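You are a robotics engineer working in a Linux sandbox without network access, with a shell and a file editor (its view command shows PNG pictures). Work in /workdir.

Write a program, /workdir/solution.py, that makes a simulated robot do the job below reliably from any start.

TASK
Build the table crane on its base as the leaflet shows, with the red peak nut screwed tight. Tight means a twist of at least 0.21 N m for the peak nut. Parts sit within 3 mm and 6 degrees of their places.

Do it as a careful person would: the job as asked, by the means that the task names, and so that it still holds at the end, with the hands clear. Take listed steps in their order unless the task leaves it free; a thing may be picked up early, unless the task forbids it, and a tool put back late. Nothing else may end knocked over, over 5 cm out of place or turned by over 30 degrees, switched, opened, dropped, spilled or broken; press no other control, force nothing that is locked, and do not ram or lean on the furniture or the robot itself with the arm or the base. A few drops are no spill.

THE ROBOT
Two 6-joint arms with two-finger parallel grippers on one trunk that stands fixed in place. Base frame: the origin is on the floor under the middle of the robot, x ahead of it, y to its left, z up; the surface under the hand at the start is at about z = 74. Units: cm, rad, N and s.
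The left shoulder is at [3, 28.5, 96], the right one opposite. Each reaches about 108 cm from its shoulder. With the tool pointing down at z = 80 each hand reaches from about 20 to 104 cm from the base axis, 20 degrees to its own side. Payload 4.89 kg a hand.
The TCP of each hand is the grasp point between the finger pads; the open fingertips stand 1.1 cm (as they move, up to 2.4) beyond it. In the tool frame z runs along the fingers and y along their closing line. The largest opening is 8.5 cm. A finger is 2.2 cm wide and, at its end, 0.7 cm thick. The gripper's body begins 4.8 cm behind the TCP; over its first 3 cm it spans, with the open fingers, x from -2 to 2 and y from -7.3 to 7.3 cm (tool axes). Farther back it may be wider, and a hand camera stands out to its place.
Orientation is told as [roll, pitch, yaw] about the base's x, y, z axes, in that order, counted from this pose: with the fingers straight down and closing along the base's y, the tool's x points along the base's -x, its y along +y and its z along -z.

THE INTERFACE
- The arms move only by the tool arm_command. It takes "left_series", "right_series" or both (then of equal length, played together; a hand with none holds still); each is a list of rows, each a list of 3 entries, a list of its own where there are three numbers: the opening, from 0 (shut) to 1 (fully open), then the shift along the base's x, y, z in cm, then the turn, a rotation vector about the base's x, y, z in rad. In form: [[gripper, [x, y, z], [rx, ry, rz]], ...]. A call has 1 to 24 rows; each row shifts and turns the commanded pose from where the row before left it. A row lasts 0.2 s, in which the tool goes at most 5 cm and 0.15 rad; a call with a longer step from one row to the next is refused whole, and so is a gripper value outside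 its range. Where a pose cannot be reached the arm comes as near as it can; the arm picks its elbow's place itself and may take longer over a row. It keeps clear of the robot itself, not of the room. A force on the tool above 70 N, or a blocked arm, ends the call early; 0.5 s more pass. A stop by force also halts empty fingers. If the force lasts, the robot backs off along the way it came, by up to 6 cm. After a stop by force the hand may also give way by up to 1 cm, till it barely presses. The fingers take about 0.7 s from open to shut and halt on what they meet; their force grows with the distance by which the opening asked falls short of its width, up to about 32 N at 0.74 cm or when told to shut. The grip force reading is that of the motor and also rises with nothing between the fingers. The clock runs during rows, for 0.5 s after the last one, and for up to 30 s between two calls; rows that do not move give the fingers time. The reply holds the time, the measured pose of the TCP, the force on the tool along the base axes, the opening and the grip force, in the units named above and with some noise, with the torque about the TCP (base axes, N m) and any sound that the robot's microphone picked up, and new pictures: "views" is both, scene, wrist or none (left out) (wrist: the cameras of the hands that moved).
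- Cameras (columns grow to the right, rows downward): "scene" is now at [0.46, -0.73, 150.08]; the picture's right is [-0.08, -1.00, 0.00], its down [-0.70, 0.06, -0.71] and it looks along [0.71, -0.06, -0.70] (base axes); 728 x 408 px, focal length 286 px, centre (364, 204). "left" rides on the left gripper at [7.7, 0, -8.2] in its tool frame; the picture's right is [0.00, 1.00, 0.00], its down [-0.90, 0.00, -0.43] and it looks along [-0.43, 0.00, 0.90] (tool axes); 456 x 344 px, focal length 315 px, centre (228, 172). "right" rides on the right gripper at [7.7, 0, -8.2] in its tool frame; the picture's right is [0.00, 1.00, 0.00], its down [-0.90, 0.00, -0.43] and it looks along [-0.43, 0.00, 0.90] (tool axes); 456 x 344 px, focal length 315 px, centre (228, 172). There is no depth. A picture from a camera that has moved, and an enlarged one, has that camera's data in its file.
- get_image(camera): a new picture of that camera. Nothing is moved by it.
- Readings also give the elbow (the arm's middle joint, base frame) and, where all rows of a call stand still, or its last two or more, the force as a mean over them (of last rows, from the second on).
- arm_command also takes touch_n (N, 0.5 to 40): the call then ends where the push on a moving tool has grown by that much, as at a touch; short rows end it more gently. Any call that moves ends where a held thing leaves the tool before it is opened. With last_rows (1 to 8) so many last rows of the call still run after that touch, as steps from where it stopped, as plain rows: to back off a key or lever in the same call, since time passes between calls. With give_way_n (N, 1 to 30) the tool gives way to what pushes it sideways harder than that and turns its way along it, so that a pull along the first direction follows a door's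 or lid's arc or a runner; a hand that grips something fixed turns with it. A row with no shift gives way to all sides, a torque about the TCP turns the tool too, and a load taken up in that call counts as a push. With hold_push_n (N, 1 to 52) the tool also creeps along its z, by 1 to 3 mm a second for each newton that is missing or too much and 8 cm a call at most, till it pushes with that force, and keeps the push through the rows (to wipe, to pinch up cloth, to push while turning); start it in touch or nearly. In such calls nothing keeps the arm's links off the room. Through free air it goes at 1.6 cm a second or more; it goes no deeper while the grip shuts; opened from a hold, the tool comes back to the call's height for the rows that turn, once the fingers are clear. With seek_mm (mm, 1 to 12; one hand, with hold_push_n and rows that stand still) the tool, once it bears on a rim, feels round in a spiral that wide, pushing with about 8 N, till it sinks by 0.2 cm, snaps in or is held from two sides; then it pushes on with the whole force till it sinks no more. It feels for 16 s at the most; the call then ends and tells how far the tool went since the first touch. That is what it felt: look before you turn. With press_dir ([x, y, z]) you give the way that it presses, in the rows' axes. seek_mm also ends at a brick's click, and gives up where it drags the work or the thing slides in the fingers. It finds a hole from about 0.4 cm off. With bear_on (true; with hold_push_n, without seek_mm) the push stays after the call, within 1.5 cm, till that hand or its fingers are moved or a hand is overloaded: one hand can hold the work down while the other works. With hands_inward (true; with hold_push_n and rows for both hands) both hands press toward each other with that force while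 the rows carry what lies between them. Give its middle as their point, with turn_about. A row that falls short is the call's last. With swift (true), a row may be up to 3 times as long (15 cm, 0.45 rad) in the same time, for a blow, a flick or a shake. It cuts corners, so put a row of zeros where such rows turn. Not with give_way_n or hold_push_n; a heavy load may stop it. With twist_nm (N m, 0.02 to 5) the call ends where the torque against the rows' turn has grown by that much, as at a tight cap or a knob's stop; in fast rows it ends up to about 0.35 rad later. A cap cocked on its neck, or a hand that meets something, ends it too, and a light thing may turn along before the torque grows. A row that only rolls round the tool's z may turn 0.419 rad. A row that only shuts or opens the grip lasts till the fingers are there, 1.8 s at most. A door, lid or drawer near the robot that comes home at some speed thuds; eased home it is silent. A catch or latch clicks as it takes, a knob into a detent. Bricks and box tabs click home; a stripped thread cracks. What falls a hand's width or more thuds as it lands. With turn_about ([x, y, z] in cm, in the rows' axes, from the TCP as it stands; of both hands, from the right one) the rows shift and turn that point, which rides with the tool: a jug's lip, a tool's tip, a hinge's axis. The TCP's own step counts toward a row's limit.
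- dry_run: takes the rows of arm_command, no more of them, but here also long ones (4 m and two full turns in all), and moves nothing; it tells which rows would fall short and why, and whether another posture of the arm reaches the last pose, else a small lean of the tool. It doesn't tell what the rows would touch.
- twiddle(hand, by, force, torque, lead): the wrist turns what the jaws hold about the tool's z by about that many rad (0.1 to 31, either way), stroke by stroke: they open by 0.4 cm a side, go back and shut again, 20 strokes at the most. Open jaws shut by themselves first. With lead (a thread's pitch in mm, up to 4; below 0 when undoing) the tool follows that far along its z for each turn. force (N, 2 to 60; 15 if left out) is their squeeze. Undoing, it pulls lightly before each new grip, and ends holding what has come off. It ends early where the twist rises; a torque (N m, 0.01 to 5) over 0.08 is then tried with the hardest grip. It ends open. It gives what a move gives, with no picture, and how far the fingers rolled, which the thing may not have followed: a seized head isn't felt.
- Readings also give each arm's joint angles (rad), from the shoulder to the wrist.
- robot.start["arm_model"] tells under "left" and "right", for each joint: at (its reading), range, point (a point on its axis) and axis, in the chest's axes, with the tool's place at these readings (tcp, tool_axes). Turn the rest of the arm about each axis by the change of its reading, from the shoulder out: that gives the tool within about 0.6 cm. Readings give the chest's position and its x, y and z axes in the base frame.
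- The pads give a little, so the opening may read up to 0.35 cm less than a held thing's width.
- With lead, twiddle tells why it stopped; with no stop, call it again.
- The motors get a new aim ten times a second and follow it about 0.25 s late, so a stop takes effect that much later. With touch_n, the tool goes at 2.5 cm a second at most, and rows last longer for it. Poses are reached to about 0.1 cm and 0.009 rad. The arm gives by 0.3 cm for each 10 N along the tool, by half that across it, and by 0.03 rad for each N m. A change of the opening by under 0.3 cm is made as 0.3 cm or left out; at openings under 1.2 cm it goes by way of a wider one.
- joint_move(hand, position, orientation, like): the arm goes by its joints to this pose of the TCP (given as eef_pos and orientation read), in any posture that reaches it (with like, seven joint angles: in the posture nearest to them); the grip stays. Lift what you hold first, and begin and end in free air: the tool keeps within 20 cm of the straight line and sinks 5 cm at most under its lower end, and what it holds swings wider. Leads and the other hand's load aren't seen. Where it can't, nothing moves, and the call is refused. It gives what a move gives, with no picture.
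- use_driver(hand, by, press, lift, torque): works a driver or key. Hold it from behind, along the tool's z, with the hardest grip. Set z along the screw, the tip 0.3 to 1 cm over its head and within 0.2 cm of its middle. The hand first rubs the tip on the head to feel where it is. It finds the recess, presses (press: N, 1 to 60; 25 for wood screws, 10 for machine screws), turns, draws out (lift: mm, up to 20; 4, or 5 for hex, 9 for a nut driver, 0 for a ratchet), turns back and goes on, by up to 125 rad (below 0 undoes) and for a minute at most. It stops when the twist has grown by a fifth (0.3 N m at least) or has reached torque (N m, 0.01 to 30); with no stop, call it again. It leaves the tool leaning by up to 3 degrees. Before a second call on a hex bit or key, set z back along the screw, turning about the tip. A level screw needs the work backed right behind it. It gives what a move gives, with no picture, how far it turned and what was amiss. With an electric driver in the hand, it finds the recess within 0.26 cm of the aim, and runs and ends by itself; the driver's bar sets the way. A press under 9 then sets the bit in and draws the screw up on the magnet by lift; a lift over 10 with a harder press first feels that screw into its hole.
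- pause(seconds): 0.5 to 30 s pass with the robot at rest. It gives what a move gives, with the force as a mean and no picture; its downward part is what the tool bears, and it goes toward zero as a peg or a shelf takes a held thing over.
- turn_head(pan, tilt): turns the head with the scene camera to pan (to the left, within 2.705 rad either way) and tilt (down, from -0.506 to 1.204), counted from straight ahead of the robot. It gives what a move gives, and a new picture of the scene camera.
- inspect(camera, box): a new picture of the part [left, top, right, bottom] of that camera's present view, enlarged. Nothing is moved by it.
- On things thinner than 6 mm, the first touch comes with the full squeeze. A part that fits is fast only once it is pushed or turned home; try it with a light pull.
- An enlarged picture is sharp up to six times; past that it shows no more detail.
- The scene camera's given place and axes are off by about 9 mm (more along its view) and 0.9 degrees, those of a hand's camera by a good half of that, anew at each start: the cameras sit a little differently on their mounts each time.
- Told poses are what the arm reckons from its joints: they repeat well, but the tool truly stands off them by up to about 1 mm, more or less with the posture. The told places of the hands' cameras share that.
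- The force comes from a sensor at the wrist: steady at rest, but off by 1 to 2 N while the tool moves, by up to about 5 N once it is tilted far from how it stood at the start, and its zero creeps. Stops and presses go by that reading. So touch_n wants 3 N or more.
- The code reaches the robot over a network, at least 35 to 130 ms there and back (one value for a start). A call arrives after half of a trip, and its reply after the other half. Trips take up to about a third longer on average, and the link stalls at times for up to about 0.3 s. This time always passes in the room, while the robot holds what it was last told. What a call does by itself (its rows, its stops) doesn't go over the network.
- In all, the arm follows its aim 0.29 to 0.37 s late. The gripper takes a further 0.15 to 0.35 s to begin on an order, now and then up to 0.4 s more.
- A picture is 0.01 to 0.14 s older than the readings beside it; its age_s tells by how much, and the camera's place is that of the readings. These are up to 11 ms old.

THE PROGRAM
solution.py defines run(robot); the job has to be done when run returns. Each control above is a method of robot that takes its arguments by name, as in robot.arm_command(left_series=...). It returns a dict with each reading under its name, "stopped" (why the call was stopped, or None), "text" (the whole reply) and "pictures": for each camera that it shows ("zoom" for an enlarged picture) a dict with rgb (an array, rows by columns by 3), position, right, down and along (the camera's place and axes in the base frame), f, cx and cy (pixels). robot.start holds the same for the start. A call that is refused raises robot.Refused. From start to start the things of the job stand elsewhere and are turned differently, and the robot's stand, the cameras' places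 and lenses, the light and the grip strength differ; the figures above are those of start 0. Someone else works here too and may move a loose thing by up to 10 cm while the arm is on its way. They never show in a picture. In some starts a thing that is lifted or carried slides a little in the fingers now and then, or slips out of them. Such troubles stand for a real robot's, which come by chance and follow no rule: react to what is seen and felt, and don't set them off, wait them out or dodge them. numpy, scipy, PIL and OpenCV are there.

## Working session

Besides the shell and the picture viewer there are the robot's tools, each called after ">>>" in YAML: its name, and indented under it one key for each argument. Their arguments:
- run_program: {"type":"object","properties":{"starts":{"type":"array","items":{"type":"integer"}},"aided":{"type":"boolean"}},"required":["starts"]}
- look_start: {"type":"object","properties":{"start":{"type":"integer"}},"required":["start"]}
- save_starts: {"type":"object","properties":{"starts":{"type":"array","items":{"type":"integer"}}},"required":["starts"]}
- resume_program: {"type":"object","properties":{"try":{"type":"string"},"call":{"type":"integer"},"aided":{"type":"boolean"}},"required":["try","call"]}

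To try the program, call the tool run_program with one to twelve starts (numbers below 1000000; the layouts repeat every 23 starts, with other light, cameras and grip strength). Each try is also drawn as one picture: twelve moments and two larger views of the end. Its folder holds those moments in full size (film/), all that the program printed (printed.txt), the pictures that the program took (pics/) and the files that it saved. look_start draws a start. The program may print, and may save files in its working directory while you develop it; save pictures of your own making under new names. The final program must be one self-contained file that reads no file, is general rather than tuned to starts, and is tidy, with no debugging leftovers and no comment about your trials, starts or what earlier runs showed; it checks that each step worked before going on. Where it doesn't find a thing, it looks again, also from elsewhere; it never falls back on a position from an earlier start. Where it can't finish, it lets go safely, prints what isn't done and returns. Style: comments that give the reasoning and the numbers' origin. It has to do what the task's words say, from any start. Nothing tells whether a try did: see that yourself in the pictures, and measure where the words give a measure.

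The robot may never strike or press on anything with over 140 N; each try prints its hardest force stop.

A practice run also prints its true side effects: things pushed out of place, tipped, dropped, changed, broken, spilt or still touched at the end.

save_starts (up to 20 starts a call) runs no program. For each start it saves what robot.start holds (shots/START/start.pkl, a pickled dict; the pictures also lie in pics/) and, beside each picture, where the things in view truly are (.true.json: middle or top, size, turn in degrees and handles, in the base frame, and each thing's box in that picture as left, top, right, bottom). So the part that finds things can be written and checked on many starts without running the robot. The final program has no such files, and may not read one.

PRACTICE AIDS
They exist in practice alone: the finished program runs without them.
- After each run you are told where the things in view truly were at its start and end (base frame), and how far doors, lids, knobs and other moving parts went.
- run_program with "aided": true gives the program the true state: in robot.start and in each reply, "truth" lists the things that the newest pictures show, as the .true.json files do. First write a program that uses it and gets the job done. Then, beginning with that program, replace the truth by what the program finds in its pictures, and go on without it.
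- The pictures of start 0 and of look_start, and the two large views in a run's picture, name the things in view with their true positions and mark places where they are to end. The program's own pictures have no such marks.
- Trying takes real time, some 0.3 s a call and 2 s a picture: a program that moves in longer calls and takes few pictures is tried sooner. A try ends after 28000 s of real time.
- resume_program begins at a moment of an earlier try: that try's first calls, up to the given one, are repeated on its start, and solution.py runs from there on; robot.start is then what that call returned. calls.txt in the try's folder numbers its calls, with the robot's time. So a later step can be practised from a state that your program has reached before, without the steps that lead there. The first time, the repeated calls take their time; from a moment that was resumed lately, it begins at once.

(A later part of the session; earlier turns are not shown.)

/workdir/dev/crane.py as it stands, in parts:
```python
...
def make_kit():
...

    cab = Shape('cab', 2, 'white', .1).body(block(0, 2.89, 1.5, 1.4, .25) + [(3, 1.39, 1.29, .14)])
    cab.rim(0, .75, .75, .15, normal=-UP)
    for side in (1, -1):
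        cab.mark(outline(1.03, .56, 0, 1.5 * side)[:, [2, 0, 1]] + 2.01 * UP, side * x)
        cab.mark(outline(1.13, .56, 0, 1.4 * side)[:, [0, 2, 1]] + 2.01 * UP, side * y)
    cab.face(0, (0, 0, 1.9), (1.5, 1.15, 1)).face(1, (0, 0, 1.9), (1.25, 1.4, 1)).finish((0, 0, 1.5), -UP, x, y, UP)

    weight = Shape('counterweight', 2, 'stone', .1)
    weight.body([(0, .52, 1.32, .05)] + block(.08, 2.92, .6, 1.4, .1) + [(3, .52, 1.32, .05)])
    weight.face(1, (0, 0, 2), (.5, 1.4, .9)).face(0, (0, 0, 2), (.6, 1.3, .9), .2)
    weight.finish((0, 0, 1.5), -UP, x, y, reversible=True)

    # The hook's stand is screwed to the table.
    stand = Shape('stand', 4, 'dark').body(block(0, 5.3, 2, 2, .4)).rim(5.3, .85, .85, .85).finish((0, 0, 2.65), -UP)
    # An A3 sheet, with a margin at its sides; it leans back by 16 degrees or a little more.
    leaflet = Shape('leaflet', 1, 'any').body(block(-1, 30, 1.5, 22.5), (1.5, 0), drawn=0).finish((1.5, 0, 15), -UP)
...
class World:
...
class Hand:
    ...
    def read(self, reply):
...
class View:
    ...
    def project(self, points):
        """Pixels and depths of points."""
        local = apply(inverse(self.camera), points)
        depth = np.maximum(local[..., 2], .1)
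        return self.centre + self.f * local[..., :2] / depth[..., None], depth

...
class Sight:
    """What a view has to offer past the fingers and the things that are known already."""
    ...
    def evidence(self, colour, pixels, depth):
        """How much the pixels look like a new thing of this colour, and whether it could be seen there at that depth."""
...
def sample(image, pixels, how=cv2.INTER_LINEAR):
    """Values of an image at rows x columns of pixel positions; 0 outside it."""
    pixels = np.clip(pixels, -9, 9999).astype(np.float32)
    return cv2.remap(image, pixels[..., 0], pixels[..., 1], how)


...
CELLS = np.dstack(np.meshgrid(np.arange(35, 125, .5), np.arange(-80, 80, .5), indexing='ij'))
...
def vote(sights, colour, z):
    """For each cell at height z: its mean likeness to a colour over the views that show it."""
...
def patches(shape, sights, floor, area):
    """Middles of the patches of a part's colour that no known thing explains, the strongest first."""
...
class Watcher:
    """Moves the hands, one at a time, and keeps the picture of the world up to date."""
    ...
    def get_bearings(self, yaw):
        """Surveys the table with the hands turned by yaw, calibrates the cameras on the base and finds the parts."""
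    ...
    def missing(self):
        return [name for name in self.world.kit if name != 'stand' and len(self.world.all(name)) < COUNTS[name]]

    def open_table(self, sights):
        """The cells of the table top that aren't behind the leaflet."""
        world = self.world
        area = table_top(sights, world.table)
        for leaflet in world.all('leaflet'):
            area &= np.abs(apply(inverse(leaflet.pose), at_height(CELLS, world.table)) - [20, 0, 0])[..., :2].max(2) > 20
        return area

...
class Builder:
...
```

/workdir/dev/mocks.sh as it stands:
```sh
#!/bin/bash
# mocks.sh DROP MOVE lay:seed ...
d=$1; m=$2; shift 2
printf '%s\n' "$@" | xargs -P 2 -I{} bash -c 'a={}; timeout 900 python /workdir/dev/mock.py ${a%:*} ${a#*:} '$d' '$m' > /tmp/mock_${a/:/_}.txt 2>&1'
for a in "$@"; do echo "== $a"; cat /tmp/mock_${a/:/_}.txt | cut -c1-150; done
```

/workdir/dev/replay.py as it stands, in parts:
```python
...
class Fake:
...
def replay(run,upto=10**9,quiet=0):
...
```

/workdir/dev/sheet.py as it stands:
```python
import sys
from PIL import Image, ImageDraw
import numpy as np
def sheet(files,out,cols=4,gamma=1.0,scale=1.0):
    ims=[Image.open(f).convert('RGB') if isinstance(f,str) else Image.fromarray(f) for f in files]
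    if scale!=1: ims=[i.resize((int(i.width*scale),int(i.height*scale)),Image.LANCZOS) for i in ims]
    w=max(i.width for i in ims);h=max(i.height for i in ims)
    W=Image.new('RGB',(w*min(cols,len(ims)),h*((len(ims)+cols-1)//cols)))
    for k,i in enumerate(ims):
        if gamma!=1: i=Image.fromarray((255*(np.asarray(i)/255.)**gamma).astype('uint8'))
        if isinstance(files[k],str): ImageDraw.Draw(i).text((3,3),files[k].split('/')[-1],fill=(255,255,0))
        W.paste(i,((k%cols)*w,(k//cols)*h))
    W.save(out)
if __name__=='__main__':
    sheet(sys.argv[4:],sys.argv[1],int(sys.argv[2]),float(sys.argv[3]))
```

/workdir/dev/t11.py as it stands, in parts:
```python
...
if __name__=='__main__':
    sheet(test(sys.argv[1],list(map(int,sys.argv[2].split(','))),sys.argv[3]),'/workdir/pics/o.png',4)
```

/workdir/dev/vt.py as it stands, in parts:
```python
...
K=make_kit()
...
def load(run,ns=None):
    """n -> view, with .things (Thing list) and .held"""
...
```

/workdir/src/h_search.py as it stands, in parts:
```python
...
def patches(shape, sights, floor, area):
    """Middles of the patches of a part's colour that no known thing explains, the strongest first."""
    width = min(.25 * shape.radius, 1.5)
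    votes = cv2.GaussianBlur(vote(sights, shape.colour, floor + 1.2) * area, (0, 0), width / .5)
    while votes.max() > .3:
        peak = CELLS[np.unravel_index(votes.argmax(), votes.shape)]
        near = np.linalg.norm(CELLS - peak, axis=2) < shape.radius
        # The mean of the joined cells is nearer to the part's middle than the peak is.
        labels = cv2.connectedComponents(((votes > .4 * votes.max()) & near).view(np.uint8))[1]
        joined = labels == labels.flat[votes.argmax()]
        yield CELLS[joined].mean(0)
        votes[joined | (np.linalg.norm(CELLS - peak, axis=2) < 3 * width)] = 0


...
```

```bash
cd /workdir; cat x.sh; ./x.sh <<'EOF'
from vt import *
V=load('mock_0_1',range(0,82))
ns=sorted(V); print(ns)
last=V[ns[-1]]
things=[t for t in last.things]
views=[V[n] for n in ns if n<=35]
for v in views: v.hand.mount=[w for w in V.values() if w.hand.side==v.hand.side][-1].hand.mount
sights=[Sight(v,things) for v in views]
sh=K['counterweight']
votes=vote(sights,'stone',75.2)
i,j=int((68.9-35)*2),int((37.3+80)*2)
print(votes[i-4:i+5,j-4:j+5])
for s in sights:
    px,d=s.view.project(np.array([[[68.9,37.3,75.2]]]))
    print(s.view.n,px,s.evidence('stone',px,d), sample(s.view.image,px))
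print(list(patches(sh,sights,74,np.ones(CELLS.shape[:2],bool))))
EOF
```

```text
#!/bin/bash
# runs a scratch script from stdin with the dev helpers
cat > /workdir/dev/scratch_$$.py; cd /workdir/dev; python scratch_$$.py "$@"; rm scratch_$$.py
[3, 5, 7, 9, 12, 14, 16, 18, 20, 22, 24, 26, 29, 31, 33, 35, 37, 39, 42, 44, 46, 48, 50, 52, 55, 57, 59, 61, 63, 66, 68, 70, 73, 76, 78, 80]
[[0.    0.    0.    0.    0.    0.    0.    0.    0.   ]
 [0.    0.    0.    0.    0.    0.    0.    0.    0.   ]
 [0.    0.    0.    0.    0.    0.    0.    0.    0.   ]
 [0.    0.5   0.612 0.782 0.497 0.128 0.    0.    0.   ]
 [0.047 0.5   0.99  1.    1.    1.    1.    0.965 0.   ]
 [0.    0.125 1.    1.    1.    1.    1.    1.    0.   ]
 [0.    0.    0.488 0.5   0.758 0.998 1.    1.    0.   ]
 [0.    0.    0.    0.    0.007 0.453 1.    1.    0.   ]
 [0.    0.    0.    0.    0.    0.    0.    0.    0.   ]]
3 [[[237.275 175.451]]] (array([[1.]], dtype=float32), array([[ True]])) [[[0.829 0.838 0.829]]]
5 [[[240.644 -14.104]]] (array([[0.]], dtype=float32), array([[False]])) [[[0. 0. 0.]]]
7 [[[506.988  27.706]]] (array([[0.]], dtype=float32), array([[False]])) [[[0. 0. 0.]]]
9 [[[453.69  176.075]]] (array([[1.]], dtype=float32), array([[ True]])) [[[0.674 0.672 0.668]]]
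12 [[[757.2   176.346]]] (array([[0.]], dtype=float32), array([[False]])) [[[0. 0. 0.]]]
14 [[[914.619 -13.154]]] (array([[0.]], dtype=float32), array([[False]])) [[[0. 0. 0.]]]
16 [[[613.852  27.667]]] (array([[0.]], dtype=float32), array([[False]])) [[[0. 0. 0.]]]
18 [[[540.537 176.002]]] (array([[0.]], dtype=float32), array([[False]])) [[[0. 0. 0.]]]
20 [[[626.328 242.86 ]]] (array([[0.]], dtype=float32), array([[False]])) [[[0. 0. 0.]]]
22 [[[ 1218.183 -1681.081]]] (array([[0.]], dtype=float32), array([[False]])) [[[0. 0. 0.]]]
24 [[[567.995 141.236]]] (array([[0.]], dtype=float32), array([[False]])) [[[0. 0. 0.]]]
26 [[[218.905 456.702]]] (array([[0.]], dtype=float32), array([[False]])) [[[0. 0. 0.]]]
29 [[[ 841.361 -192.704]]] (array([[0.]], dtype=float32), array([[False]])) [[[0. 0. 0.]]]
31 [[[ -592.461 -2190.138]]] (array([[0.]], dtype=float32), array([[False]])) [[[0. 0. 0.]]]
33 [[[11141.971 -2712.187]]] (array([[0.]], dtype=float32), array([[False]])) [[[0. 0. 0.]]]
35 [[[485.859 404.132]]] (array([[0.]], dtype=float32), array([[False]])) [[[0. 0. 0.]]]
[array([ 49. , -51.5]), array([49. , 55.5]), array([49.645, 58.081]), array([ 50.221, -49.059]), array([50., 21.]), array([51., 27.]), array([51.621, 54.724]), array([ 51.985, -52.273]), array([ 52.868, -49.474]), array([ 52.776, -47.379]), array([ 53.145, -45.419]), array([ 54., -58.]), array([ 54.848, -49.761]), array([ 54. , -40.5]), array([ 94. , -72.5]), array([ 95.646, -75.244]), array([ 96.868, -72.474]), array([ 97.243, -77.324]), array([ 98.529, -74.353]), array([ 98.104, -79.479]), array([120.5,  72. ]), array([121.721,  74.441]), array([122.145,  76.581]), array([123.66,  72.14]), array([123.172,  78.406]), array([124.222,  74.944]), array([124.5,  76.5]), array([124.5,  79.5]), array([50. ,  3.5]),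 array([ 55.221, -60.441]), array([ 55.821, -44.872]), array([ 98.63, -71.87]), array([ 49. , -56.5]), array([ 52.224, -43.379]), array([ 52.5, -10.5]), array([55. , 30.5]), array([ 51., -17.]), array([55.5, 51.5]), array([ 51.5, -24.5]), array([55.5, 60.5]), array([49., 47.]), array([ 49., -62.]), array([52.125, 58.339]), array([ 52.522, -62.567]), array([51.553, 49.553]), array([ 49., -37.]), array([ 49.5, -41.5]), array([52.743, 24.676]), array([49.239, 52.652]), array([53. , 11.5]), array([ 55.935, -38.565]), array([ 99.848, -76.239]), array([53.625, 27.979]), array([54.5, 42. ]), array([55.5 , 57.25]), array([ 50.845, -58.466]), array([54. , 37.5]), array([ 48.911, -45.1  ]), array([ 55., -54.]), array([51.25, 42.  ]), array([ 52.455, -54.545]), array([ 53.5, -33. ]), array([ 48.87 , -54.065]), array([ 50. , -29.5]), array([54.5, 47. ]), array([49., -4.]), array([48.625, 25.264]), array([49.5, 38. ]), array([ 50.855, -21.919]), array([49.739, 60.348]), array([54.855, 63.081]), array([ 52.5  , -13.405]), array([55.5, 19. ]), array([ 56.471, -56.353]), array([52.655, 52.5  ]), array([50.224, 29.621]), array([ 49.094, -47.344]), array([55.821, 10.372]), array([48.833, 50.354]), array([ 53.435, -26.435]), array([55.5  , 21.905]), array([51.654, 46.615]), array([ 54.574, -17.   ]), array([ 56.081, -33.645]), array([50.5, 33.5]), array([50.979,  8.469]), array([ 53.645, -28.581]), array([ 54.98, -14.26]), array([48.779, 61.941]), array([55.845, 44.5  ]), array([55.5  , 14.542]), array([ 55.962, -62.615]), array([55. , 12.5]), array([55.118, 49.324]), array([ 48.419, -21.855]), array([48.936, 11.532]), array([ 56.136, -42.159]), array([49.02, 40.74]), array([54.5,  1. ]), array([52.481,  2.981]), array([ 53.   , -30.714]), array([51.7  , 22.725]), array([48.779, 18.559]),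 array([117.919,  71.355]), array([ 54.5  , -51.667]), array([54.947, 23.921]), array([53.5, -6. ]), array([48.545,  7.212]), array([ 51.581, -36.355]), array([ 48.548, -25.387]), array([49.919, -9.855]), array([ 48.879, -19.197]), array([50.128, -1.179]), array([ 50.5, -27.1]), array([ 48.763, -39.342]), array([53.875, 32.938]), array([ 49.283, -32.1  ]), array([55.85 , 27.525]), array([ 52.7, -38.3]), array([48.75 , -7.722]), array([51.825, -3.725]), array([52.4 , 14.48]), array([119.152,  75.761]), array([ 55.304, -11.217]), array([ 51.625, -41.   ]), array([ 53.593, -20.488]), array([52.5, 39.5]), array([124.,  70.]), array([52.312, 30.438]), array([54.115, -2.154]), array([115.919,  70.855]), array([54.089,  5.611]), array([ 56.172, -27.448]), array([51.5, 31.5]), array([ 56.45, -51.05]), array([54.548, 54.871]), array([ 51. , -33.6]), array([52.06, 35.58]), array([53.132, 17.382]), array([ 56.607, -18.857]), array([54.525, -8.525]), array([56.306, 25.722]), array([50.525,  0.7  ]), array([ 48.849, -13.14 ]), array([48.239, 35.13 ]), array([52.688, 20.281]), array([ 56.63, -48.37]), array([102.071, -79.286]), array([50.738, 44.738]), array([ 51.857, -19.214]), array([ 50.091, -15.091]), array([48.611, 43.25 ]), array([52.864, 44.455]), array([ 56.462, -30.885]), array([52.5,  7. ]), array([48.031, 22.875]), array([ 55.725, -22.725]), array([51., 11.]), array([55.625, 39.542]), array([49.482, 14.161]), array([54.  ,  8.75]), array([51.75, 37.75]), array([52.296, 61.296]), array([56.8 , -9.34]), array([56.081, -5.355]), array([100.111, -78.444]), array([ 55.152, -36.283]), array([48.952, 16.306]), array([51.333, 18.056]), array([ 51. , -45.5]), array([ 50.5, -43.5]), array([ 54.75, -47.25]), array([47.588,  4.882]), array([56.818, -2.659]), array([101.737, -76.974]),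 array([57.036, 16.643]), array([ 48.   , -16.417]), array([ 53.5, -23.5]), array([ 47.567, -10.533]), array([55.935, 35.565]), array([47.705,  0.273]), array([48.393, 31.429]), array([47.4, -6. ]), array([ 47.722, -27.417]), array([57.031, -0.281]), array([51.05, -6.4 ]), array([47.462, 44.769]), array([ 51.429, -60.179]), array([51.357, 15.786]), array([47.69 , 28.476]), array([52.333, -0.5  ]), array([ 51.5 , -55.45]), array([122.958, -71.5  ]), array([53.625, 59.   ]), array([ 53.167, -35.333]), array([ 52.5, -15.5]), array([ 52.833, -56.083]), array([ 92.065, -70.565]), array([117.9,  74. ]), array([50.875,  5.5  ]), array([56.2,  7.2]), array([ 47.763, -59.   ]), array([57.067, 38.267]), array([52.5, 46. ]), array([47.4,  9.5]), array([ 56.15 , -64.533]), array([52.472, 63.806]), array([ 51., -39.]), array([56.63,  4.37]), array([121.889,  69.528]), array([ 96.375, -70.125]), array([53. , 56.5]), array([56.905, 33.071]), array([ 48.172, -33.897]), array([100.536, -73.786]), array([ 57.229, -15.333]), array([ 55. , -29.5]), array([123.81, -75.5 ]), array([51.7, -7.9]), array([121.95 , -73.825]), array([ 50.5, -34.5]), array([ 57.538, -20.731]), array([57.   , 53.786]), array([120.069, -70.875]), array([ 57.395, -58.474]), array([55.25,  3.  ]), array([ 92.8  , -74.967]), array([ 57.538, -46.769]), array([57.306,  1.972]), array([ 56.5  , -24.841]), array([57.538, -7.269]), array([ 95.167, -78.9  ]), array([57.35, 46.75]), array([57.306, 40.472]), array([ 57.036, -12.643]), array([57.333, 55.944]), array([ 57.471, -35.559]), array([57.   , 64.269]), array([ 47.269, -49.   ]), array([ 47.25 , -42.917]), array([47.409,  2.5  ]), array([ 47.321, -29.929]), array([47.333, 51.633]), array([47.25 , -2.375]), array([57.5  , 42.679]), array([116.455,  73.818]), array([47.269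, 59.   ]), array([ 50.417, -64.25 ]), array([57.731, 59.   ]), array([50.333, 63.833]), array([120.208,  78.292]), array([57.688, 61.688]), array([57.471, 23.941]), array([ 94.5, -69.4]), array([119.733,  68.933]), array([124.5, -73. ]), array([57.553, 28.605]), array([57.722, 31.278]), array([114.224,  69.603]), array([53., -4.]), array([ 93.9, -77.3]), array([57.667,  8.867]), array([57.6, 12.3]), array([121.25,  79.5 ]), array([ 57.722, -60.944]), array([ 57.583, -53.472]), array([ 57.679, -29.286]), array([ 57.731, -43.5  ]), array([ 57.708, -40.375]), array([ 57.688, -37.812]), array([ 99.154, -70.308]), array([57.545, 49.045]), array([117.556,  68.778]), array([ 91.286, -73.   ]), array([ 47.167, -46.417]), array([47.125, 56.625]), array([ 47.083, -23.5  ]), array([ 47.1, -35.7]), array([47.167, 20.833]), array([47.125, 33.25 ]), array([47.1, 54.2]), array([47.208, 41.75 ]), array([47.182, 14.045]), array([ 47.083, -18.   ]), array([47.188, 48.688]), array([47.2, 37. ]), array([ 47.1, -60.7]), array([ 47.125, -40.625]), array([ 53.357, -64.786]), array([47.167, 39.25 ]), array([ 47.125, -14.75 ]), array([58.167, -4.633]), array([ 90.222, -69.917]), array([118.2  , -69.725]), array([54.125, 64.875]), array([123.938, -69.312]), array([68.96, 37.26]), array([47.6 , 63.25]), array([ 47.438, -63.562]), array([ 57.917, -23.   ]), array([ 58.  , -10.95]), array([57.8, 35. ]), array([57.9,  6.3]), array([ 57.875, -62.875]), array([57.9,  3.7]), array([117.583,  75.75 ]), array([57.875, 26.125]), array([ 57.833, -56.167]), array([123.273,  68.409]), array([ 57.833, -50.833]), array([ 57.917, -33.   ]), array([57.833, 14.667]), array([ 57.955, -26.045]), array([57.8 , 18.55]), array([57.812, 21.062]), array([101.833, -75.25 ]), array([57.812, 51.062]), array([121.917, -69.167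]), array([124.083, -78.   ]), array([100.375, -71.625]), array([58.25, -1.75]), array([ 46.75 , -54.964]), array([ 46.688, -51.938]), array([46.583, 46.083]), array([46.731, 25.769]), array([ 46.722, -38.111]), array([46.562, -4.5  ]), array([46.722, 17.889]), array([ 46.722, -20.611]), array([46.65,  7.05]), array([46.667, 30.667]), array([46.643, 23.   ]), array([ 46.583, -25.917]), array([46.65, -8.8 ]), array([46.583, 60.583]), array([46.643, 11.5  ]), array([ 46.625, -12.25 ]), array([46.625, 16.   ]), array([ 46.562, -32.   ]), array([58.4, -8.4]), array([103.6, -78.6]), array([ 58.318, -17.955]), array([58.417,  0.417]), array([121.125,  68.125]), array([119.786, -73.214]), array([115.   ,  72.875]), array([ 58.375, -13.75 ]), array([58.4, 57.6]), array([ 57.312, -65.562]), array([116.214,  68.071]), array([112.75 ,  68.708]), array([58.125, 36.75 ]), array([118.5  ,  77.375]), array([ 58. , -49.5]), array([ 92.333, -68.667]), array([ 58. , -45.5]), array([58. , 38.5]), array([58., 16.]), array([58.062, 65.312]), array([58. , 44.5]), array([58. , 22.5]), array([ 96.222, -68.778]), array([ 51.75 , -65.125]), array([ 92.  , -75.25]), array([68.214, 35.929]), array([ 94.333, -79.5  ]), array([120.,  79.]), array([119.   ,  67.688]), array([58.5 , -6.75]), array([121.857, -75.643]), array([58. , 53.5]), array([ 58.5 , -20.75]), array([ 58.5 , -15.75]), array([58., 55.]), array([107.115,   5.615]), array([106.707,   0.052]), array([56. , 65.5]), array([52., 65.]), array([ 90.25, -72.25]), array([117.   , -68.643]), array([58.5, 10.5]), array([105.22 , -11.439]), array([49. , 64.5]), array([ 46.5, -50. ]), array([ 46.5 , -44.25]), array([46.5 ,  4.25]), array([ 46.5 , -48.25]), array([ 46.5, -42.5]), array([46.5, 55.5]), array([ 46.5, -62. ]), array([ 46.5, -34. ]), array([46.5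 ,  0.25]), array([46.5, 35. ]), array([ 46.5, -28.5]), array([46.5 , 52.25]), array([46.5, 44. ]), array([46.5,  9.5]), array([46.5 , 50.25]), array([46.5, -2.5]), array([46.5, 28.5]), array([ 46.5, -22. ]), array([ 46.5, -58. ]), array([46.5, 58.5]), array([ 46.5, -16.5]), array([46.5 , -6.75]), array([46.5, 40.5]), array([ 46.5, -39.5]), array([103.359, -13.625]), array([58.5, 60.5]), array([58.5,  8. ]), array([107.278,  11.194]), array([58.5, 12.5]), array([105.705,  -6.462])]
```

```bash
cd /workdir; ./x.sh <<'EOF'
from vt import *
V=load('mock_0_1',range(0,82))
ns=sorted(V)
last=V[ns[-1]]
things=[t for t in last.things]
views=[V[n] for n in ns if n<=35]
for v in views: v.hand.mount=[w for w in V.values() if w.hand.side==v.hand.side][-1].hand.mount
sights=[Sight(v,things) for v in views]
sh=K['counterweight']
w=World(74.); w.things=things
W=Watcher.__new__(Watcher); W.world=w
area=W.open_table(sights)
votes=vote(sights,'stone',75.2)
print(np.array(list(itertools.islice(patches(sh,sights,74,area),14))))
im=np.dstack([votes*area,votes*.5,area*.3])[::-1,::-1]
cv2.imwrite('/workdir/pics/o.png',cv2.resize((im*255).astype('uint8'),None,fx=3,fy=3,interpolation=0)[...,::-1])
EOF
```

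```text
[[121.     71.5  ]
 [ 93.    -71.5  ]
 [118.095  71.5  ]
 [ 97.042 -71.5  ]
 [123.889  70.981]
 [115.919  70.855]
 [ 95.    -73.1  ]
 [122.957 -71.457]
 [120.095 -70.919]
 [ 99.442 -72.154]
 [122.441  69.029]
 [114.224  69.603]
 [122.85   73.2  ]
 [ 90.714 -70.161]]
```

View /workdir/pics/o.png

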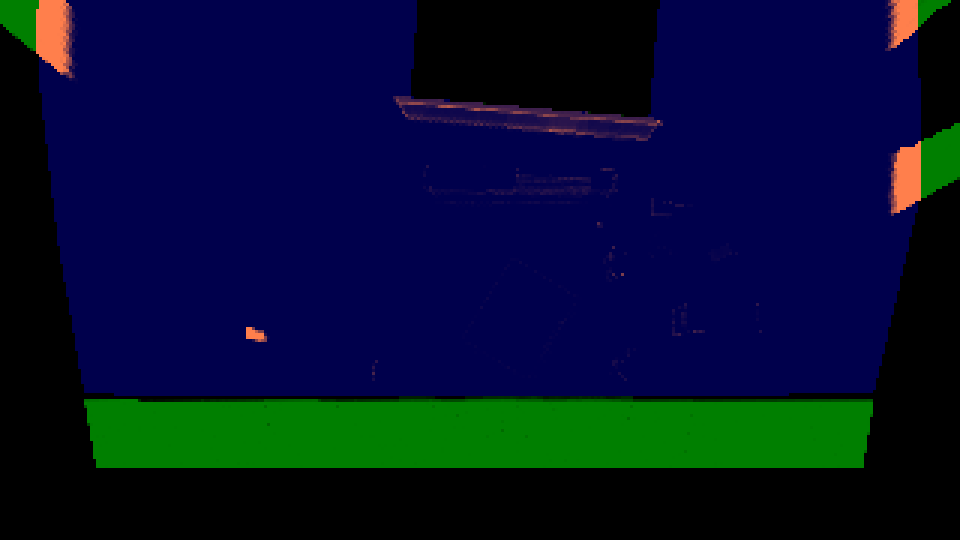

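```bash
cd /workdir; grep -n -i "table" dev/mock.py | head -20
```

```text
72:        on=(p[...,0]>58)&(p[...,0]<135)&(np.abs(p[...,1])<75); im=np.where(on[...,None],TABLE_COLOUR,[.6,.5,.42]).astype(np.float32); depth[~on]=999
```

```bash
cd /workdir; cat dev/ed.py dev/replay.py dev/rec.py; python - <<'EOF'
import re
p='/workdir/src/h_search.py'
s=open(p).read()
old="""    votes = cv2.GaussianBlur(vote(sights, shape.colour, floor + 1.2) * area, (0, 0), width / .5)
    while votes.max() > .3:"""
new="""    votes = vote(sights, shape.colour, floor + 1.2) * area
    # Taking off a wider mean leaves little of a patch that is far larger than the part.
    votes = cv2.GaussianBlur(votes, (0, 0), width / .5) - cv2.GaussianBlur(votes, (0, 0), (width + shape.radius) / .5)
    while votes.max() > .27:"""
assert old in s
open(p,'w').write(s.replace(old,new))
EOF
./build.sh
```

```text
def sub(p,*pairs):
    p='/workdir/src/'+p; s=open(p).read()
    for a,b in pairs:
        assert s.count(a)==1,(p,a,s.count(a)); s=s.replace(a,b)
    open(p,'w').write(s)
def between(p,a,b,new):
    p='/workdir/src/'+p; s=open(p).read()
    i=s.index(a); j=s.index(b,i) if b else len(s)
    open(p,'w').write(s[:i]+new+s[j:])
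"""Development only: runs the program against the recorded replies of a try."""
import sys; sys.path.insert(0,'/workdir/dev')
import numpy as np, rec, crane as C, harness, os, time
class End(BaseException): pass
class Fake:
    class Refused(Exception): pass
    def __init__(s,run,upto=10**9):
        L=[x for x in rec.load(run) if x[0]!='note']; s.start=L[0][2]; s.L=L[1:]; s.n=0; s.t=0; s.upto=upto
    def __getattr__(s,name):
        def call(**k):
            if s.n>=min(len(s.L),s.upto): raise End('end')
            nm,kk,r,tag=s.L[s.n]
            if nm!=name: raise End('call %d: %s instead of %s'%(s.n+1,name,nm))
            s.n+=1; s.t=r.get('t',s.t)
            if r.get('refused'): raise s.Refused(r['refused'])
            return r
        return call
def replay(run,upto=10**9,quiet=0):
    r=Fake(run,upto); t0=time.process_time()
    def note(*a):
        if r.n>=quiet: print('%3d %5.0f cpu%4.0f '%(r.n,r.t,time.process_time()-t0)+' '.join(map(harness.fmt,a)))
    C.note=note
    b=C.Builder(r)
    try: b.build()
    except End as e: print('END',e)
    except C.Trouble as e: print('TROUBLE',e)
    return b
if __name__=='__main__':
    replay(sys.argv[1],*map(int,sys.argv[2:]))
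"""Development only: records every call and reply."""
import pickle,time,numpy as np
class Rec:
    def __init__(s,robot,start=None,n=0):
        s._r=robot; s.start=start or robot.start; s.Refused=robot.Refused; s.f=open('rec.pkl','wb'); s.n=n; s.tag=''; s.last=robot.start; s.t=0
        pickle.dump(('start',{},dict(s.start),''),s.f)
        for _ in range(n): pickle.dump(('skip',{},{},''),s.f)
    def note(s,*a): pickle.dump(('note',a,None,s.tag),s.f); s.f.flush()
    def __getattr__(s,name):
        fn=getattr(s._r,name)
        def call(**k):
            s.n+=1
            try: r=fn(**k)
            except s.Refused as e: pickle.dump((name,k,{'refused':str(e)},s.tag),s.f); raise
            s.last=r; s.t=r.get('t',s.t)
            pickle.dump((name,k,dict(r),s.tag),s.f); s.f.flush()
            return r
        return call
def load(run):
    import glob
    f=open(sorted(glob.glob(f'/workdir/runs/{run}*'))[0]+'/rec.pkl','rb'); out=[]
    while True:
        try: out.append(pickle.load(f))
        except EOFError: return out
```

```bash
cd /workdir/dev; cat > rb.py <<'EOF'
import sys,io,contextlib
import replay, numpy as np, crane as C, rec, truth
for run in sys.argv[1:]:
    r=replay.Fake(run); out=[]
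    C.note=lambda *a: out.append(a)
    b=C.Builder(r)
    try: b.watcher.get_bearings(0)
    except BaseException as e: print(run,'EXC',e); continue
    f=[(a[1],a[2]) for a in out if a[0]=='found']
    print(run,len(f),'missing',b.watcher.missing(),'min',min(f,key=lambda p:p[1]),flush=True)
EOF
(python rb.py 016_start1/ 016_start10 016_start19 016_start3 016_start5 016_start8 mock_0_1 mock_2_2 > /tmp/a.txt 2>&1 &) ; sed -i 's#sorted(glob.glob(f./workdir/runs/{run}\*.))\[0\]#sorted(glob.glob(f"/workdir/runs/{run.rstrip(chr(47))}*"))[0]#' rec.py; python rb.py 014_start0 014_start18 014_start2 011_start11 011_start13 mock_10_4 2>&1 | cut -c1-200; sleep 30; cat /tmp/a.txt | cut -c1-200
```

```text
014_start0 17 missing [] min ('deck', 0.7086645499058609)
014_start18 17 missing [] min ('winch', 0.7500311762136369)
014_start2 17 missing [] min ('deck', 0.737684727189806)
011_start11 EXC the left hand was held up on its way: None
011_start13 EXC the left hand was held up on its way: None
mock_10_4 17 missing [] min ('deck', 0.7720888406630587)
016_start1/ 17 missing [] min ('winch', 0.7608209578272177)
016_start10 17 missing [] min ('base', 0.7249315660334966)
016_start19 17 missing [] min ('hook', 0.728077128323985)
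016_start3 17 missing [] min ('deck', 0.793533944610263)
```

```bash
sleep 45; cat /tmp/a.txt | cut -c1-200
```

```text
016_start1/ 17 missing [] min ('winch', 0.7608209578272177)
016_start10 17 missing [] min ('base', 0.7249315660334966)
016_start19 17 missing [] min ('hook', 0.728077128323985)
016_start3 17 missing [] min ('deck', 0.793533944610263)
016_start5 17 missing [] min ('winch', 0.6846012642080295)
016_start8 17 missing [] min ('cab', 0.6960018596841033)
```

```bash
sleep 60; cat /tmp/a.txt | cut -c1-200; cd /workdir/dev; timeout 500 ./mocks.sh 0 0 0:1 2>&1 | tail -12 | cut -c1-200
```

```text
016_start1/ 17 missing [] min ('winch', 0.7608209578272177)
016_start10 17 missing [] min ('base', 0.7249315660334966)
016_start19 17 missing [] min ('hook', 0.728077128323985)
016_start3 17 missing [] min ('deck', 0.793533944610263)
016_start5 17 missing [] min ('winch', 0.6846012642080295)
016_start8 17 missing [] min ('cab', 0.6960018596841033)
mock_0_1 17 missing [] min ('deck', 0.725479933131911)
mock_2_2 17 missing [] min ('nut', 0.7260195781801337)
== 0:1
284 636s Step 15: as the counterweight sits in the fingers, the hand has no room at its place.
320 700s The crane is built and its nut is tight.
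calls 321 t 704.3500000000206 cpu 61 real 53 MB 471
MOCK 0 1 built 15 rolled 37.5
```

>>> run_program:
  starts: [1,10,4,6]
  aided: true

```text
start 1: the program ran to its end; ended at 909 s after 370 calls; force stops 0; side effects: none; picture: runs/017_start1/film.png
truly, at the start (base frame, cm): crane base middle [82.5, -6.6, 75.9], turned -79.0 degrees; ballast slab middle [73.8, 12.8, 74.8], turned -109.0 degrees; ballast slab middle [64.0, 34.2, 74.8], turned -38.0 degrees; ballast slab middle [67.2, -19.8, 74.8], turned 77.0 degrees; ballast slab middle [63.9, 21.6, 74.8], turned 157.0 degrees; mast section middle [65.8, -33.4, 77.3], turned 51.0 degrees; mast section middle [87.6, -47.7, 77.3], turned 172.0 degrees; mast section middle [75.9, -46.2, 77.3], turned -88.0 degrees; slewing deck middle [63.2, -3.9, 76.7], turned 156.0 degrees; crane jib middle [96.8, -8.1, 75.1], turned 94.0 degrees; crane cab middle [87.5, -30.5, 75.5], turned -102.0 degrees; counterweight middle [86.0, 16.3, 75.5], turned -92.0 degrees; counterweight middle [88.7, 6.1, 75.5], turned 165.0 degrees; crane winch middle [79.8, 20.2, 75.5], turned 71.0 degrees; hook block middle [88.7, -23.9, 74.9], turned -127.0 degrees; peak nut middle [76.8, -29.3, 75.3], turned 114.0 degrees
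truly, at the end (base frame, cm): crane base middle [82.5, -6.6, 75.9], turned -79.0 degrees; ballast slab middle [83.7, -12.3, 77.4], turned -79.0 degrees; ballast slab middle [81.4, -0.8, 77.4], turned -79.0 degrees; ballast slab middle [83.6, -12.3, 75.8], turned 101.0 degrees; ballast slab middle [81.4, -0.9, 75.8], turned 101.0 degrees; mast section middle [82.5, -6.6, 89.7], turned 100.0 degrees; mast section middle [82.5, -6.6, 78.9], turned -170.0 degrees; mast section middle [82.5, -6.6, 84.3], turned -80.0 degrees; slewing deck middle [81.1, -6.9, 94.5], turned -80.0 degrees; crane jib middle [83.1, -10.2, 95.2], turned -80.0 degrees; crane cab middle [78.6, -7.3, 95.6], turned -80.0 degrees; counterweight middle [80.9, 2.2, 96.0], turned -80.0 degrees; counterweight middle [80.6, 4.0, 96.0], turned -80.0 degrees; crane winch middle [81.5, -1.0, 96.0], turned -80.0 degrees; hook block middle [85.6, -23.8, 93.4], turned 1.0 degrees; peak nut middle [82.5, -6.6, 98.5], turned -151.0 degrees
69 160s Step 3: the slab has left the fingers.
113 258s Step 5: the mast is no longer where it was.
179 393s Step 9: as the jib sits in the fingers, the hand has no room at its place.
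335 845s Step 15: as the counterweight sits in the fingers, the hand has no room at its place.
369 903s The crane is built and its nut is tight.
calls 370 t 909.1 cpu 102 real 2103 MB 381

start 10: the program ran to its end; ended at 1295 s after 566 calls; force stops 0; side effects: none; picture: runs/017_start10/film.png
truly, at the start (base frame, cm): crane base middle [89.0, 5.7, 75.9], turned -175.0 degrees; ballast slab middle [68.8, 2.0, 74.8], turned -20.0 degrees; ballast slab middle [79.6, 45.7, 74.8], turned -168.0 degrees; ballast slab middle [98.3, 21.5, 74.8], turned -91.0 degrees; ballast slab middle [80.0, 26.1, 74.8], turned -175.0 degrees; mast section middle [81.0, -39.5, 77.3], turned 15.0 degrees; mast section middle [77.0, -17.0, 77.3], turned 172.0 degrees; mast section middle [70.9, -9.4, 77.3], turned 136.0 degrees; slewing deck middle [73.5, -28.9, 76.7], turned 156.0 degrees; crane jib middle [101.5, -20.8, 75.1], turned 92.0 degrees; crane cab middle [86.5, -32.2, 75.5], turned -143.0 degrees; counterweight middle [71.3, 35.9, 75.5], turned -174.0 degrees; counterweight middle [72.6, 10.0, 75.5], turned -102.0 degrees; crane winch middle [94.0, 27.9, 75.5], turned 11.0 degrees; hook block middle [87.3, -10.0, 74.9], turned -167.0 degrees; peak nut middle [92.9, -11.6, 75.3], turned -1.0 degrees
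truly, at the end (base frame, cm): crane base middle [86.2, 8.5, 75.9], turned -174.0 degrees; ballast slab middle [80.4, 8.0, 75.8], turned 5.0 degrees; ballast slab middle [80.4, 7.9, 77.4], turned 6.0 degrees; ballast slab middle [91.9, 9.1, 77.4], turned -174.0 degrees; ballast slab middle [92.0, 9.1, 75.8], turned -174.0 degrees; mast section middle [86.1, 8.5, 89.7], turned 4.0 degrees; mast section middle [86.1, 8.5, 84.3], turned -176.0 degrees; mast section middle [86.2, 8.5, 78.9], turned -175.0 degrees; slewing deck middle [86.1, 9.9, 94.5], turned -177.0 degrees; crane jib middle [82.6, 8.6, 95.2], turned 180.0 degrees; crane cab middle [85.9, 12.4, 95.6], turned -177.0 degrees; counterweight middle [96.9, 8.5, 96.0], turned -180.0 degrees; counterweight middle [95.1, 8.5, 96.0], turned 0.0 degrees; crane winch middle [91.9, 8.6, 96.0], turned 1.0 degrees; hook block middle [68.6, 8.6, 93.4], turned -102.0 degrees; peak nut middle [86.1, 8.5, 98.5], turned 1.0 degrees
316 672s Step 10: the nut has left the fingers.
366 930s Step 11: no hand reaches the nut.
458 1091s Step 14: the counterweight has left the fingers.
489 1152s Step 15: the counterweight is not as wide between the fingers as it should be.
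533 1234s Step 16: no hand reaches the nut.
541 1248s Step 16: no hand reaches the nut.
549 1262s Step 16: no hand reaches the nut.
557 1276s Step 16: no hand reaches the nut.
565 1290s Step 16: no hand reaches the nut.
565 1290s Gave up: step 16 went wrong too often. Not built in: nothing. The nut is tight.
calls 566 t 1295.5 cpu 153 real 3088 MB 559

start 4: the program ran to its end; ended at 812 s after 322 calls; force stops 0; side effects: none; picture: runs/017_start4/film.png
truly, at the start (base frame, cm): crane base middle [77.2, -6.6, 75.9], turned -28.0 degrees; ballast slab middle [71.7, 21.6, 74.8], turned -111.0 degrees; ballast slab middle [67.5, 37.4, 74.8], turned 25.0 degrees; ballast slab middle [83.1, 15.3, 74.8], turned -163.0 degrees; ballast slab middle [80.1, 32.9, 74.8], turned 172.0 degrees; mast section middle [62.4, -5.4, 77.3], turned -78.0 degrees; mast section middle [61.8, -18.6, 77.3], turned -110.0 degrees; mast section middle [66.3, -37.7, 77.3], turned 123.0 degrees; slewing deck middle [76.3, -25.9, 76.7], turned 167.0 degrees; crane jib middle [94.6, 0.8, 75.1], turned -103.0 degrees; crane cab middle [89.8, -19.4, 75.5], turned -75.0 degrees; counterweight middle [75.9, 7.5, 75.5], turned -18.0 degrees; counterweight middle [72.0, 9.6, 75.5], turned 44.0 degrees; crane winch middle [61.9, 11.6, 75.5], turned 21.0 degrees; hook block middle [67.6, -20.7, 74.9], turned -1.0 degrees; peak nut middle [84.2, -39.1, 75.3], turned -174.0 degrees
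truly, at the end (base frame, cm): crane base middle [77.2, -6.6, 75.9], turned -28.0 degrees; ballast slab middle [82.3, -9.3, 75.8], turned -28.0 degrees; ballast slab middle [82.3, -9.4, 77.4], turned 152.0 degrees; ballast slab middle [72.1, -3.9, 75.8], turned -28.0 degrees; ballast slab middle [72.1, -3.9, 77.4], turned 152.0 degrees; mast section middle [77.2, -6.6, 84.3], turned -120.0 degrees; mast section middle [77.2, -6.6, 78.9], turned -119.0 degrees; mast section middle [77.2, -6.6, 89.7], turned 60.0 degrees; slewing deck middle [76.6, -7.8, 94.5], turned -29.0 degrees; crane jib middle [80.4, -8.3, 95.2], turned -28.0 degrees; crane cab middle [75.3, -10.0, 95.6], turned -28.0 degrees; counterweight middle [69.4, -2.4, 96.0], turned -28.0 degrees; counterweight middle [68.1, -1.7, 96.3], turned -28.0 degrees; crane winch middle [72.2, -3.9, 96.0], turned -28.0 degrees; hook block middle [92.7, -14.9, 93.4], turned 73.0 degrees; peak nut middle [77.2, -6.6, 98.5], turned -90.0 degrees
321 806s The crane is built and its nut is tight.
calls 322 t 811.5 cpu 89 real 1838 MB 380

start 6: the program ran to its end; ended at 899 s after 361 calls; force stops 0; side effects: crane deck on the floor; crane jib on the floor; crane cab on the floor; crane winch on the floor; picture: runs/017_start6/film.png
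truly, at the start (base frame, cm): crane base middle [73.3, 3.8, 75.9], turned -180.0 degrees; ballast slab middle [66.6, 45.0, 74.8], turned -157.0 degrees; ballast slab middle [77.7, 34.4, 74.8], turned 7.0 degrees; ballast slab middle [81.7, 18.4, 74.8], turned -61.0 degrees; ballast slab middle [100.4, 30.6, 74.8], turned 97.0 degrees; mast section middle [78.0, -37.2, 77.3], turned -60.0 degrees; mast section middle [67.8, -8.7, 77.3], turned 171.0 degrees; mast section middle [98.0, -30.9, 77.3], turned 86.0 degrees; slewing deck middle [76.1, -26.2, 76.7], turned 110.0 degrees; crane jib middle [92.3, -0.5, 75.1], turned -91.0 degrees; crane cab middle [63.7, -35.8, 75.5], turned 3.0 degrees; counterweight middle [87.3, 26.7, 75.5], turned -50.0 degrees; counterweight middle [62.8, 25.3, 75.5], turned -120.0 degrees; crane winch middle [90.5, 20.6, 75.5], turned 121.0 degrees; hook block middle [76.3, -15.0, 74.9], turned -154.0 degrees; peak nut middle [86.0, 3.5, 75.3], turned 83.0 degrees
truly, at the end (base frame, cm): crane base middle [73.3, 3.8, 75.9], turned -180.0 degrees; ballast slab middle [79.1, 3.8, 75.8], turned -180.0 degrees; ballast slab middle [67.6, 3.8, 77.4], turned 0.0 degrees; ballast slab middle [67.6, 3.7, 75.8], turned -180.0 degrees; ballast slab middle [79.2, 3.9, 77.4], turned 1.0 degrees; mast section middle [73.0, 3.9, 84.6], turned -90.0 degrees; mast section middle [73.4, 3.8, 78.9], turned -180.0 degrees; slewing deck middle [30.3, -6.9, 3.0], turned -145.0 degrees; crane jib middle [28.2, -10.2, 4.1], turned -144.0 degrees; crane cab middle [51.9, -30.4, 1.5], turned -104.0 degrees; counterweight middle [87.3, 26.7, 75.5], turned -50.0 degrees; counterweight middle [62.8, 25.3, 75.5], turned -120.0 degrees; crane winch middle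 [38.3, -107.9, 1.4], turned -150.0 degrees; hook block middle [14.4, -10.0, 5.8], turned -47.0 degrees; peak nut middle [31.5, -7.8, 6.9], turned -152.0 degrees
91 211s Step 5: the mast is no longer where it was.
315 802s Step 13: the hook does not go in.
350 870s Step 13: the hook is not to be seen in its place.
359 890s Step 13: the deck is no longer in its place.
359 890s Gave up: the tower has fallen with the jib screwed on. Not built in: deck, jib, nut, winch, cab, hook, counterweight, counterweight. The nut is tight.
calls 361 t 898.9 cpu 102 real 2219 MB 381
```

```bash
cd /workdir; awk '$1>=245' runs/017_start6/notes.txt | cut -c1-190 | head -110
```

```text
245   676 1605 ease 0.45 None [-0.05 0.03 0.52] 0.83 0.86 0.05 0.20
249   681 1622 built deck 0.91 0.30 [0.01 -0.02 0.02] [-0.48 0.01 -0.16]
249   681 1622 seated cab 0.90 1.00 [0.04 -0.09 0.07] [0.28 0.00 0.17]
249   681 1623 move right hook True 1.24 60.00 19.09 
252   691 1637 refit hook 0.95 [0.18 0.03]
253   695 1641 at pick None [-0.03 0.03 0.03]
254   696 1643 gap 2.34 2.40
257   704 1663 in hand hook 0.86 [0.04 0.03 0.02] [0.02 -0.05 -0.03] 2.34
257   704 1663 built jib 0.94 0.41 [-0.02 -0.09 0.01] [-0.24 0.34 -0.07]
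259   705 1668 in hand hook 0.84 [0.00 0.01 0.00] [0.04 -0.03 -0.06] 2.34
259   705 1668 built jib 0.94 0.85 [0.02 0.00 -0.01] [-0.02 -0.09 0.03]
260   707 1671 above [-0.03 0.06 5.72]
262   712 1680 ease 3.30 None [-0.01 0.01 3.34] 0.95 0.94 0.01 0.65
264   717 1694 ease 0.45 None [-0.06 -0.01 0.42] 0.95 0.61 0.19 0.75
267   720 1704 in hand hook 0.85 [0.00 0.00 0.00] [0.01 -0.05 -0.01] 2.34
267   720 1704 built jib 0.94 0.42 [-0.05 -0.02 0.01] [-0.06 0.01 -0.05]
269   722 1708 in hand hook 0.85 [-0.00 0.00 -0.00] [0.03 -0.03 -0.04] 2.34
269   722 1708 built jib 0.94 0.85 [0.00 0.02 0.01] [0.10 -0.01 -0.04]
270   724 1710 above [-0.03 0.01 5.70]
272   728 1718 ease 3.30 None [-0.05 -0.03 3.36] 0.95 0.95 0.04 0.67
274   733 1733 ease 0.45 None [-0.06 -0.00 0.43] 0.95 0.57 0.15 0.73
277   737 1743 in hand hook 0.85 [0.00 0.00 -0.00] [0.00 -0.06 0.00] 2.34
277   737 1743 built jib 0.93 0.42 [-0.03 0.03 -0.00] [-0.03 0.11 -0.13]
279   739 1747 in hand hook 0.84 [0.00 -0.00 0.00] [-0.01 -0.02 0.02] 2.34
279   739 1747 built jib 0.95 0.88 [0.01 0.01 -0.01] [0.09 -0.05 0.02]
280   740 1751 above [0.06 0.01 5.66]
282   745 1763 ease 3.30 None [0.03 -0.02 3.31] 0.95 0.94 0.02 0.72
284   750 1785 ease 0.45 None [0.01 -0.03 0.56] 0.95 0.66 0.04 0.74
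287   753 1794 in hand hook 0.86 [-0.00 0.00 -0.00] [0.03 -0.04 -0.05] 2.34
287   753 1794 built jib 0.94 0.42 [-0.01 0.00 -0.01] [-0.03 -0.03 -0.16]
289   755 1798 in hand hook 0.82 [-0.00 0.00 -0.00] [0.01 -0.03 -0.01] 2.34
289   755 1798 built jib 0.94 0.87 [-0.03 0.00 -0.02] [0.02 0.01 0.00]
290   757 1801 above [-0.05 0.07 5.68]
292   761 1810 ease 3.30 None [-0.02 0.06 3.37] 0.95 0.95 0.01 0.63
294   766 1825 ease 0.45 None [-0.03 0.02 0.44] 0.95 0.93 0.44 0.57
297   770 1834 in hand hook 0.86 [0.00 -0.00 0.00] [-0.01 -0.03 0.03] 2.34
297   770 1834 built jib 0.93 0.43 [0.04 -0.04 0.00] [-0.01 -0.08 -0.10]
299   772 1838 in hand hook 0.86 [0.00 -0.01 0.00] [-0.03 -0.01 0.06] 2.34
299   772 1838 built jib 0.94 0.88 [-0.01 0.01 -0.01] [-0.07 0.01 0.07]
300   773 1842 above [0.03 -0.03 5.67]
302   778 1850 ease 3.30 None [-0.01 -0.04 3.42] 0.95 0.96 0.04 0.60
304   783 1867 ease 0.45 None [-0.04 -0.04 0.43] 0.95 0.58 0.38 0.60
307   786 1878 in hand hook 0.86 [-0.00 0.01 -0.00] [0.05 -0.03 -0.07] 2.34
307   786 1878 built jib 0.94 0.41 [-0.02 -0.03 0.01] [-0.00 0.11 -0.19]
309   788 1882 in hand hook 0.85 [0.00 -0.01 0.00] [-0.05 0.01 0.08] 2.34
309   788 1882 built jib 0.92 0.86 [0.11 0.03 0.00] [0.21 -0.24 -0.01]
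310   790 1884 above [-0.06 0.08 5.71]
312   794 1892 ease 3.30 None [-0.04 0.04 3.37] 0.95 0.95 0.02 0.70
314   799 1907 ease 0.45 None [-0.06 0.03 0.38] 0.95 0.94 0.44 0.55
315   802 1912 !! Step 13: the hook does not go in.
317   806 1922 in hand hook 0.92 [-0.04 -0.02 0.09] [-0.11 0.01 0.16] 2.34
318   810 1930 down stopped in row 14 (right hand): the force on the [0.03 -0.03 -0.11]
321   813 1935 refit hook 0.93 [0.08 0.01]
329   827 1959 move right hook True 1.01 30.00 49.27 
331   833 1968 refit hook 0.93 [0.08 0.00]
332   837 1973 at pick None [0.04 0.02 0.02]
333   838 1976 gap 2.34 2.40
335   844 1987 in hand hook 0.91 [-0.01 0.02 -0.01] [-0.07 0.01 0.05] 2.34
335   844 1987 built jib 0.91 0.24 [-0.07 0.08 0.01] [-0.10 0.23 -0.07]
337   845 1992 in hand hook 0.92 [-0.00 -0.01 -0.00] [-0.07 -0.02 0.05] 2.34
337   845 1992 built jib 0.93 0.46 [-0.06 0.00 0.01] [0.05 0.07 -0.02]
338   847 1995 above [0.05 -0.03 5.75]
340   852 2003 ease 3.30 None [0.07 -0.02 3.27] 0.93 0.95 0.05 0.31
342   857 2016 ease 0.45 None [-0.04 -0.02 0.47] 0.93 0.70 0.06 0.39
346   862 2053 built jib 0.18 0.45 [-0.10 0.04 0.01] [-0.33 0.16 -0.44]
346   862 2053 seated hook 0.03 0.69 [0.00 0.06 -0.00] [0.15 0.05 0.05]
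350   870 2090 built jib 0.11 1.14 [0.07 -0.05 0.01] [-0.97 0.11 0.21]
350   870 2090 seated hook 0.02 2.13 [-0.16 0.06 0.10] [-0.02 6.20 -0.49]
350   870 2090 !! Step 13: the hook is not to be seen in its place.
354   877 2122 built base 0.80 0.60 [-0.01 -0.06 0.02] [0.00 -0.02 -0.36]
354   877 2122 built slab 0.90 1.66 [0.00 -0.03 -0.03] [0.06 -0.02 -0.39]
354   877 2122 built slab 0.91 0.89 [-0.09 0.03 -0.02] [0.10 -0.00 0.31]
354   877 2123 built mast 0.96 0.62 [0.03 0.14 -0.03] [0.01 -0.01 -0.77]
354   877 2123 built mast 0.81 0.55 [0.01 0.10 -0.03] [0.03 0.03 -1.49]
354   877 2123 built mast 0.79 0.37 [-0.26 0.05 -0.02] [0.04 0.06 4.85]
354   877 2123 built deck 0.01 0.80 [-0.08 0.08 -0.03] [0.17 0.01 0.22]
354   877 2123 built jib 0.07 1.39 [0.06 0.05 0.02] [-0.18 0.67 -0.22]
354   877 2123 built nut 0.00 2.00 [-0.02 -0.02 0.00] [0.00 -0.00 0.00]
354   877 2123 built winch 0.00 1.45 [-0.02 0.04 -0.05] [0.09 -0.38 0.10]
354   877 2123 built cab 0.02 1.69 [0.07 -0.01 -0.04] [-0.00 0.02 0.70]
359   890 2182 built base 0.73 1.07 [0.04 0.04 0.01] [0.00 0.00 0.02]
359   890 2182 built slab 0.90 3.10 [-0.01 -0.03 0.02] [0.01 -0.00 0.21]
359   890 2182 built slab 0.91 1.78 [-0.02 -0.06 -0.00] [0.05 0.06 0.13]
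359   890 2182 built mast 0.96 0.87 [-0.04 -0.03 -0.01] [-0.04 0.02 -0.08]
359   890 2182 built mast 0.80 0.81 [-0.07 0.05 -0.01] [0.00 0.02 0.78]
359   890 2182 built mast 0.78 0.54 [-0.03 -0.08 -0.01] [-0.04 0.01 1.63]
359   890 2183 built deck 0.04 1.39 [-0.02 0.02 -0.04] [0.17 0.00 0.86]
359   890 2183 built jib 0.08 2.85 [0.01 -0.02 0.02] [-0.73 0.63 0.04]
359   890 2183 built nut 0.00 4.00 [0.02 0.07 -0.00] [-0.01 0.00 0.29]
359   890 2184 built winch 0.00 3.08 [-0.06 0.09 -0.06] [0.09 -0.39 -0.27]
359   890 2184 built cab 0.13 3.09 [-0.08 0.06 -0.05] [-0.01 0.01 1.18]
359   890 2184 !! Step 13: the deck is no longer in its place.
359   890 2184 !! Gave up: the tower has fallen with the jib screwed on. Not built in: deck, jib, nut, winch, cab, hook, counterweight, counterweight. The nut is tight.
```

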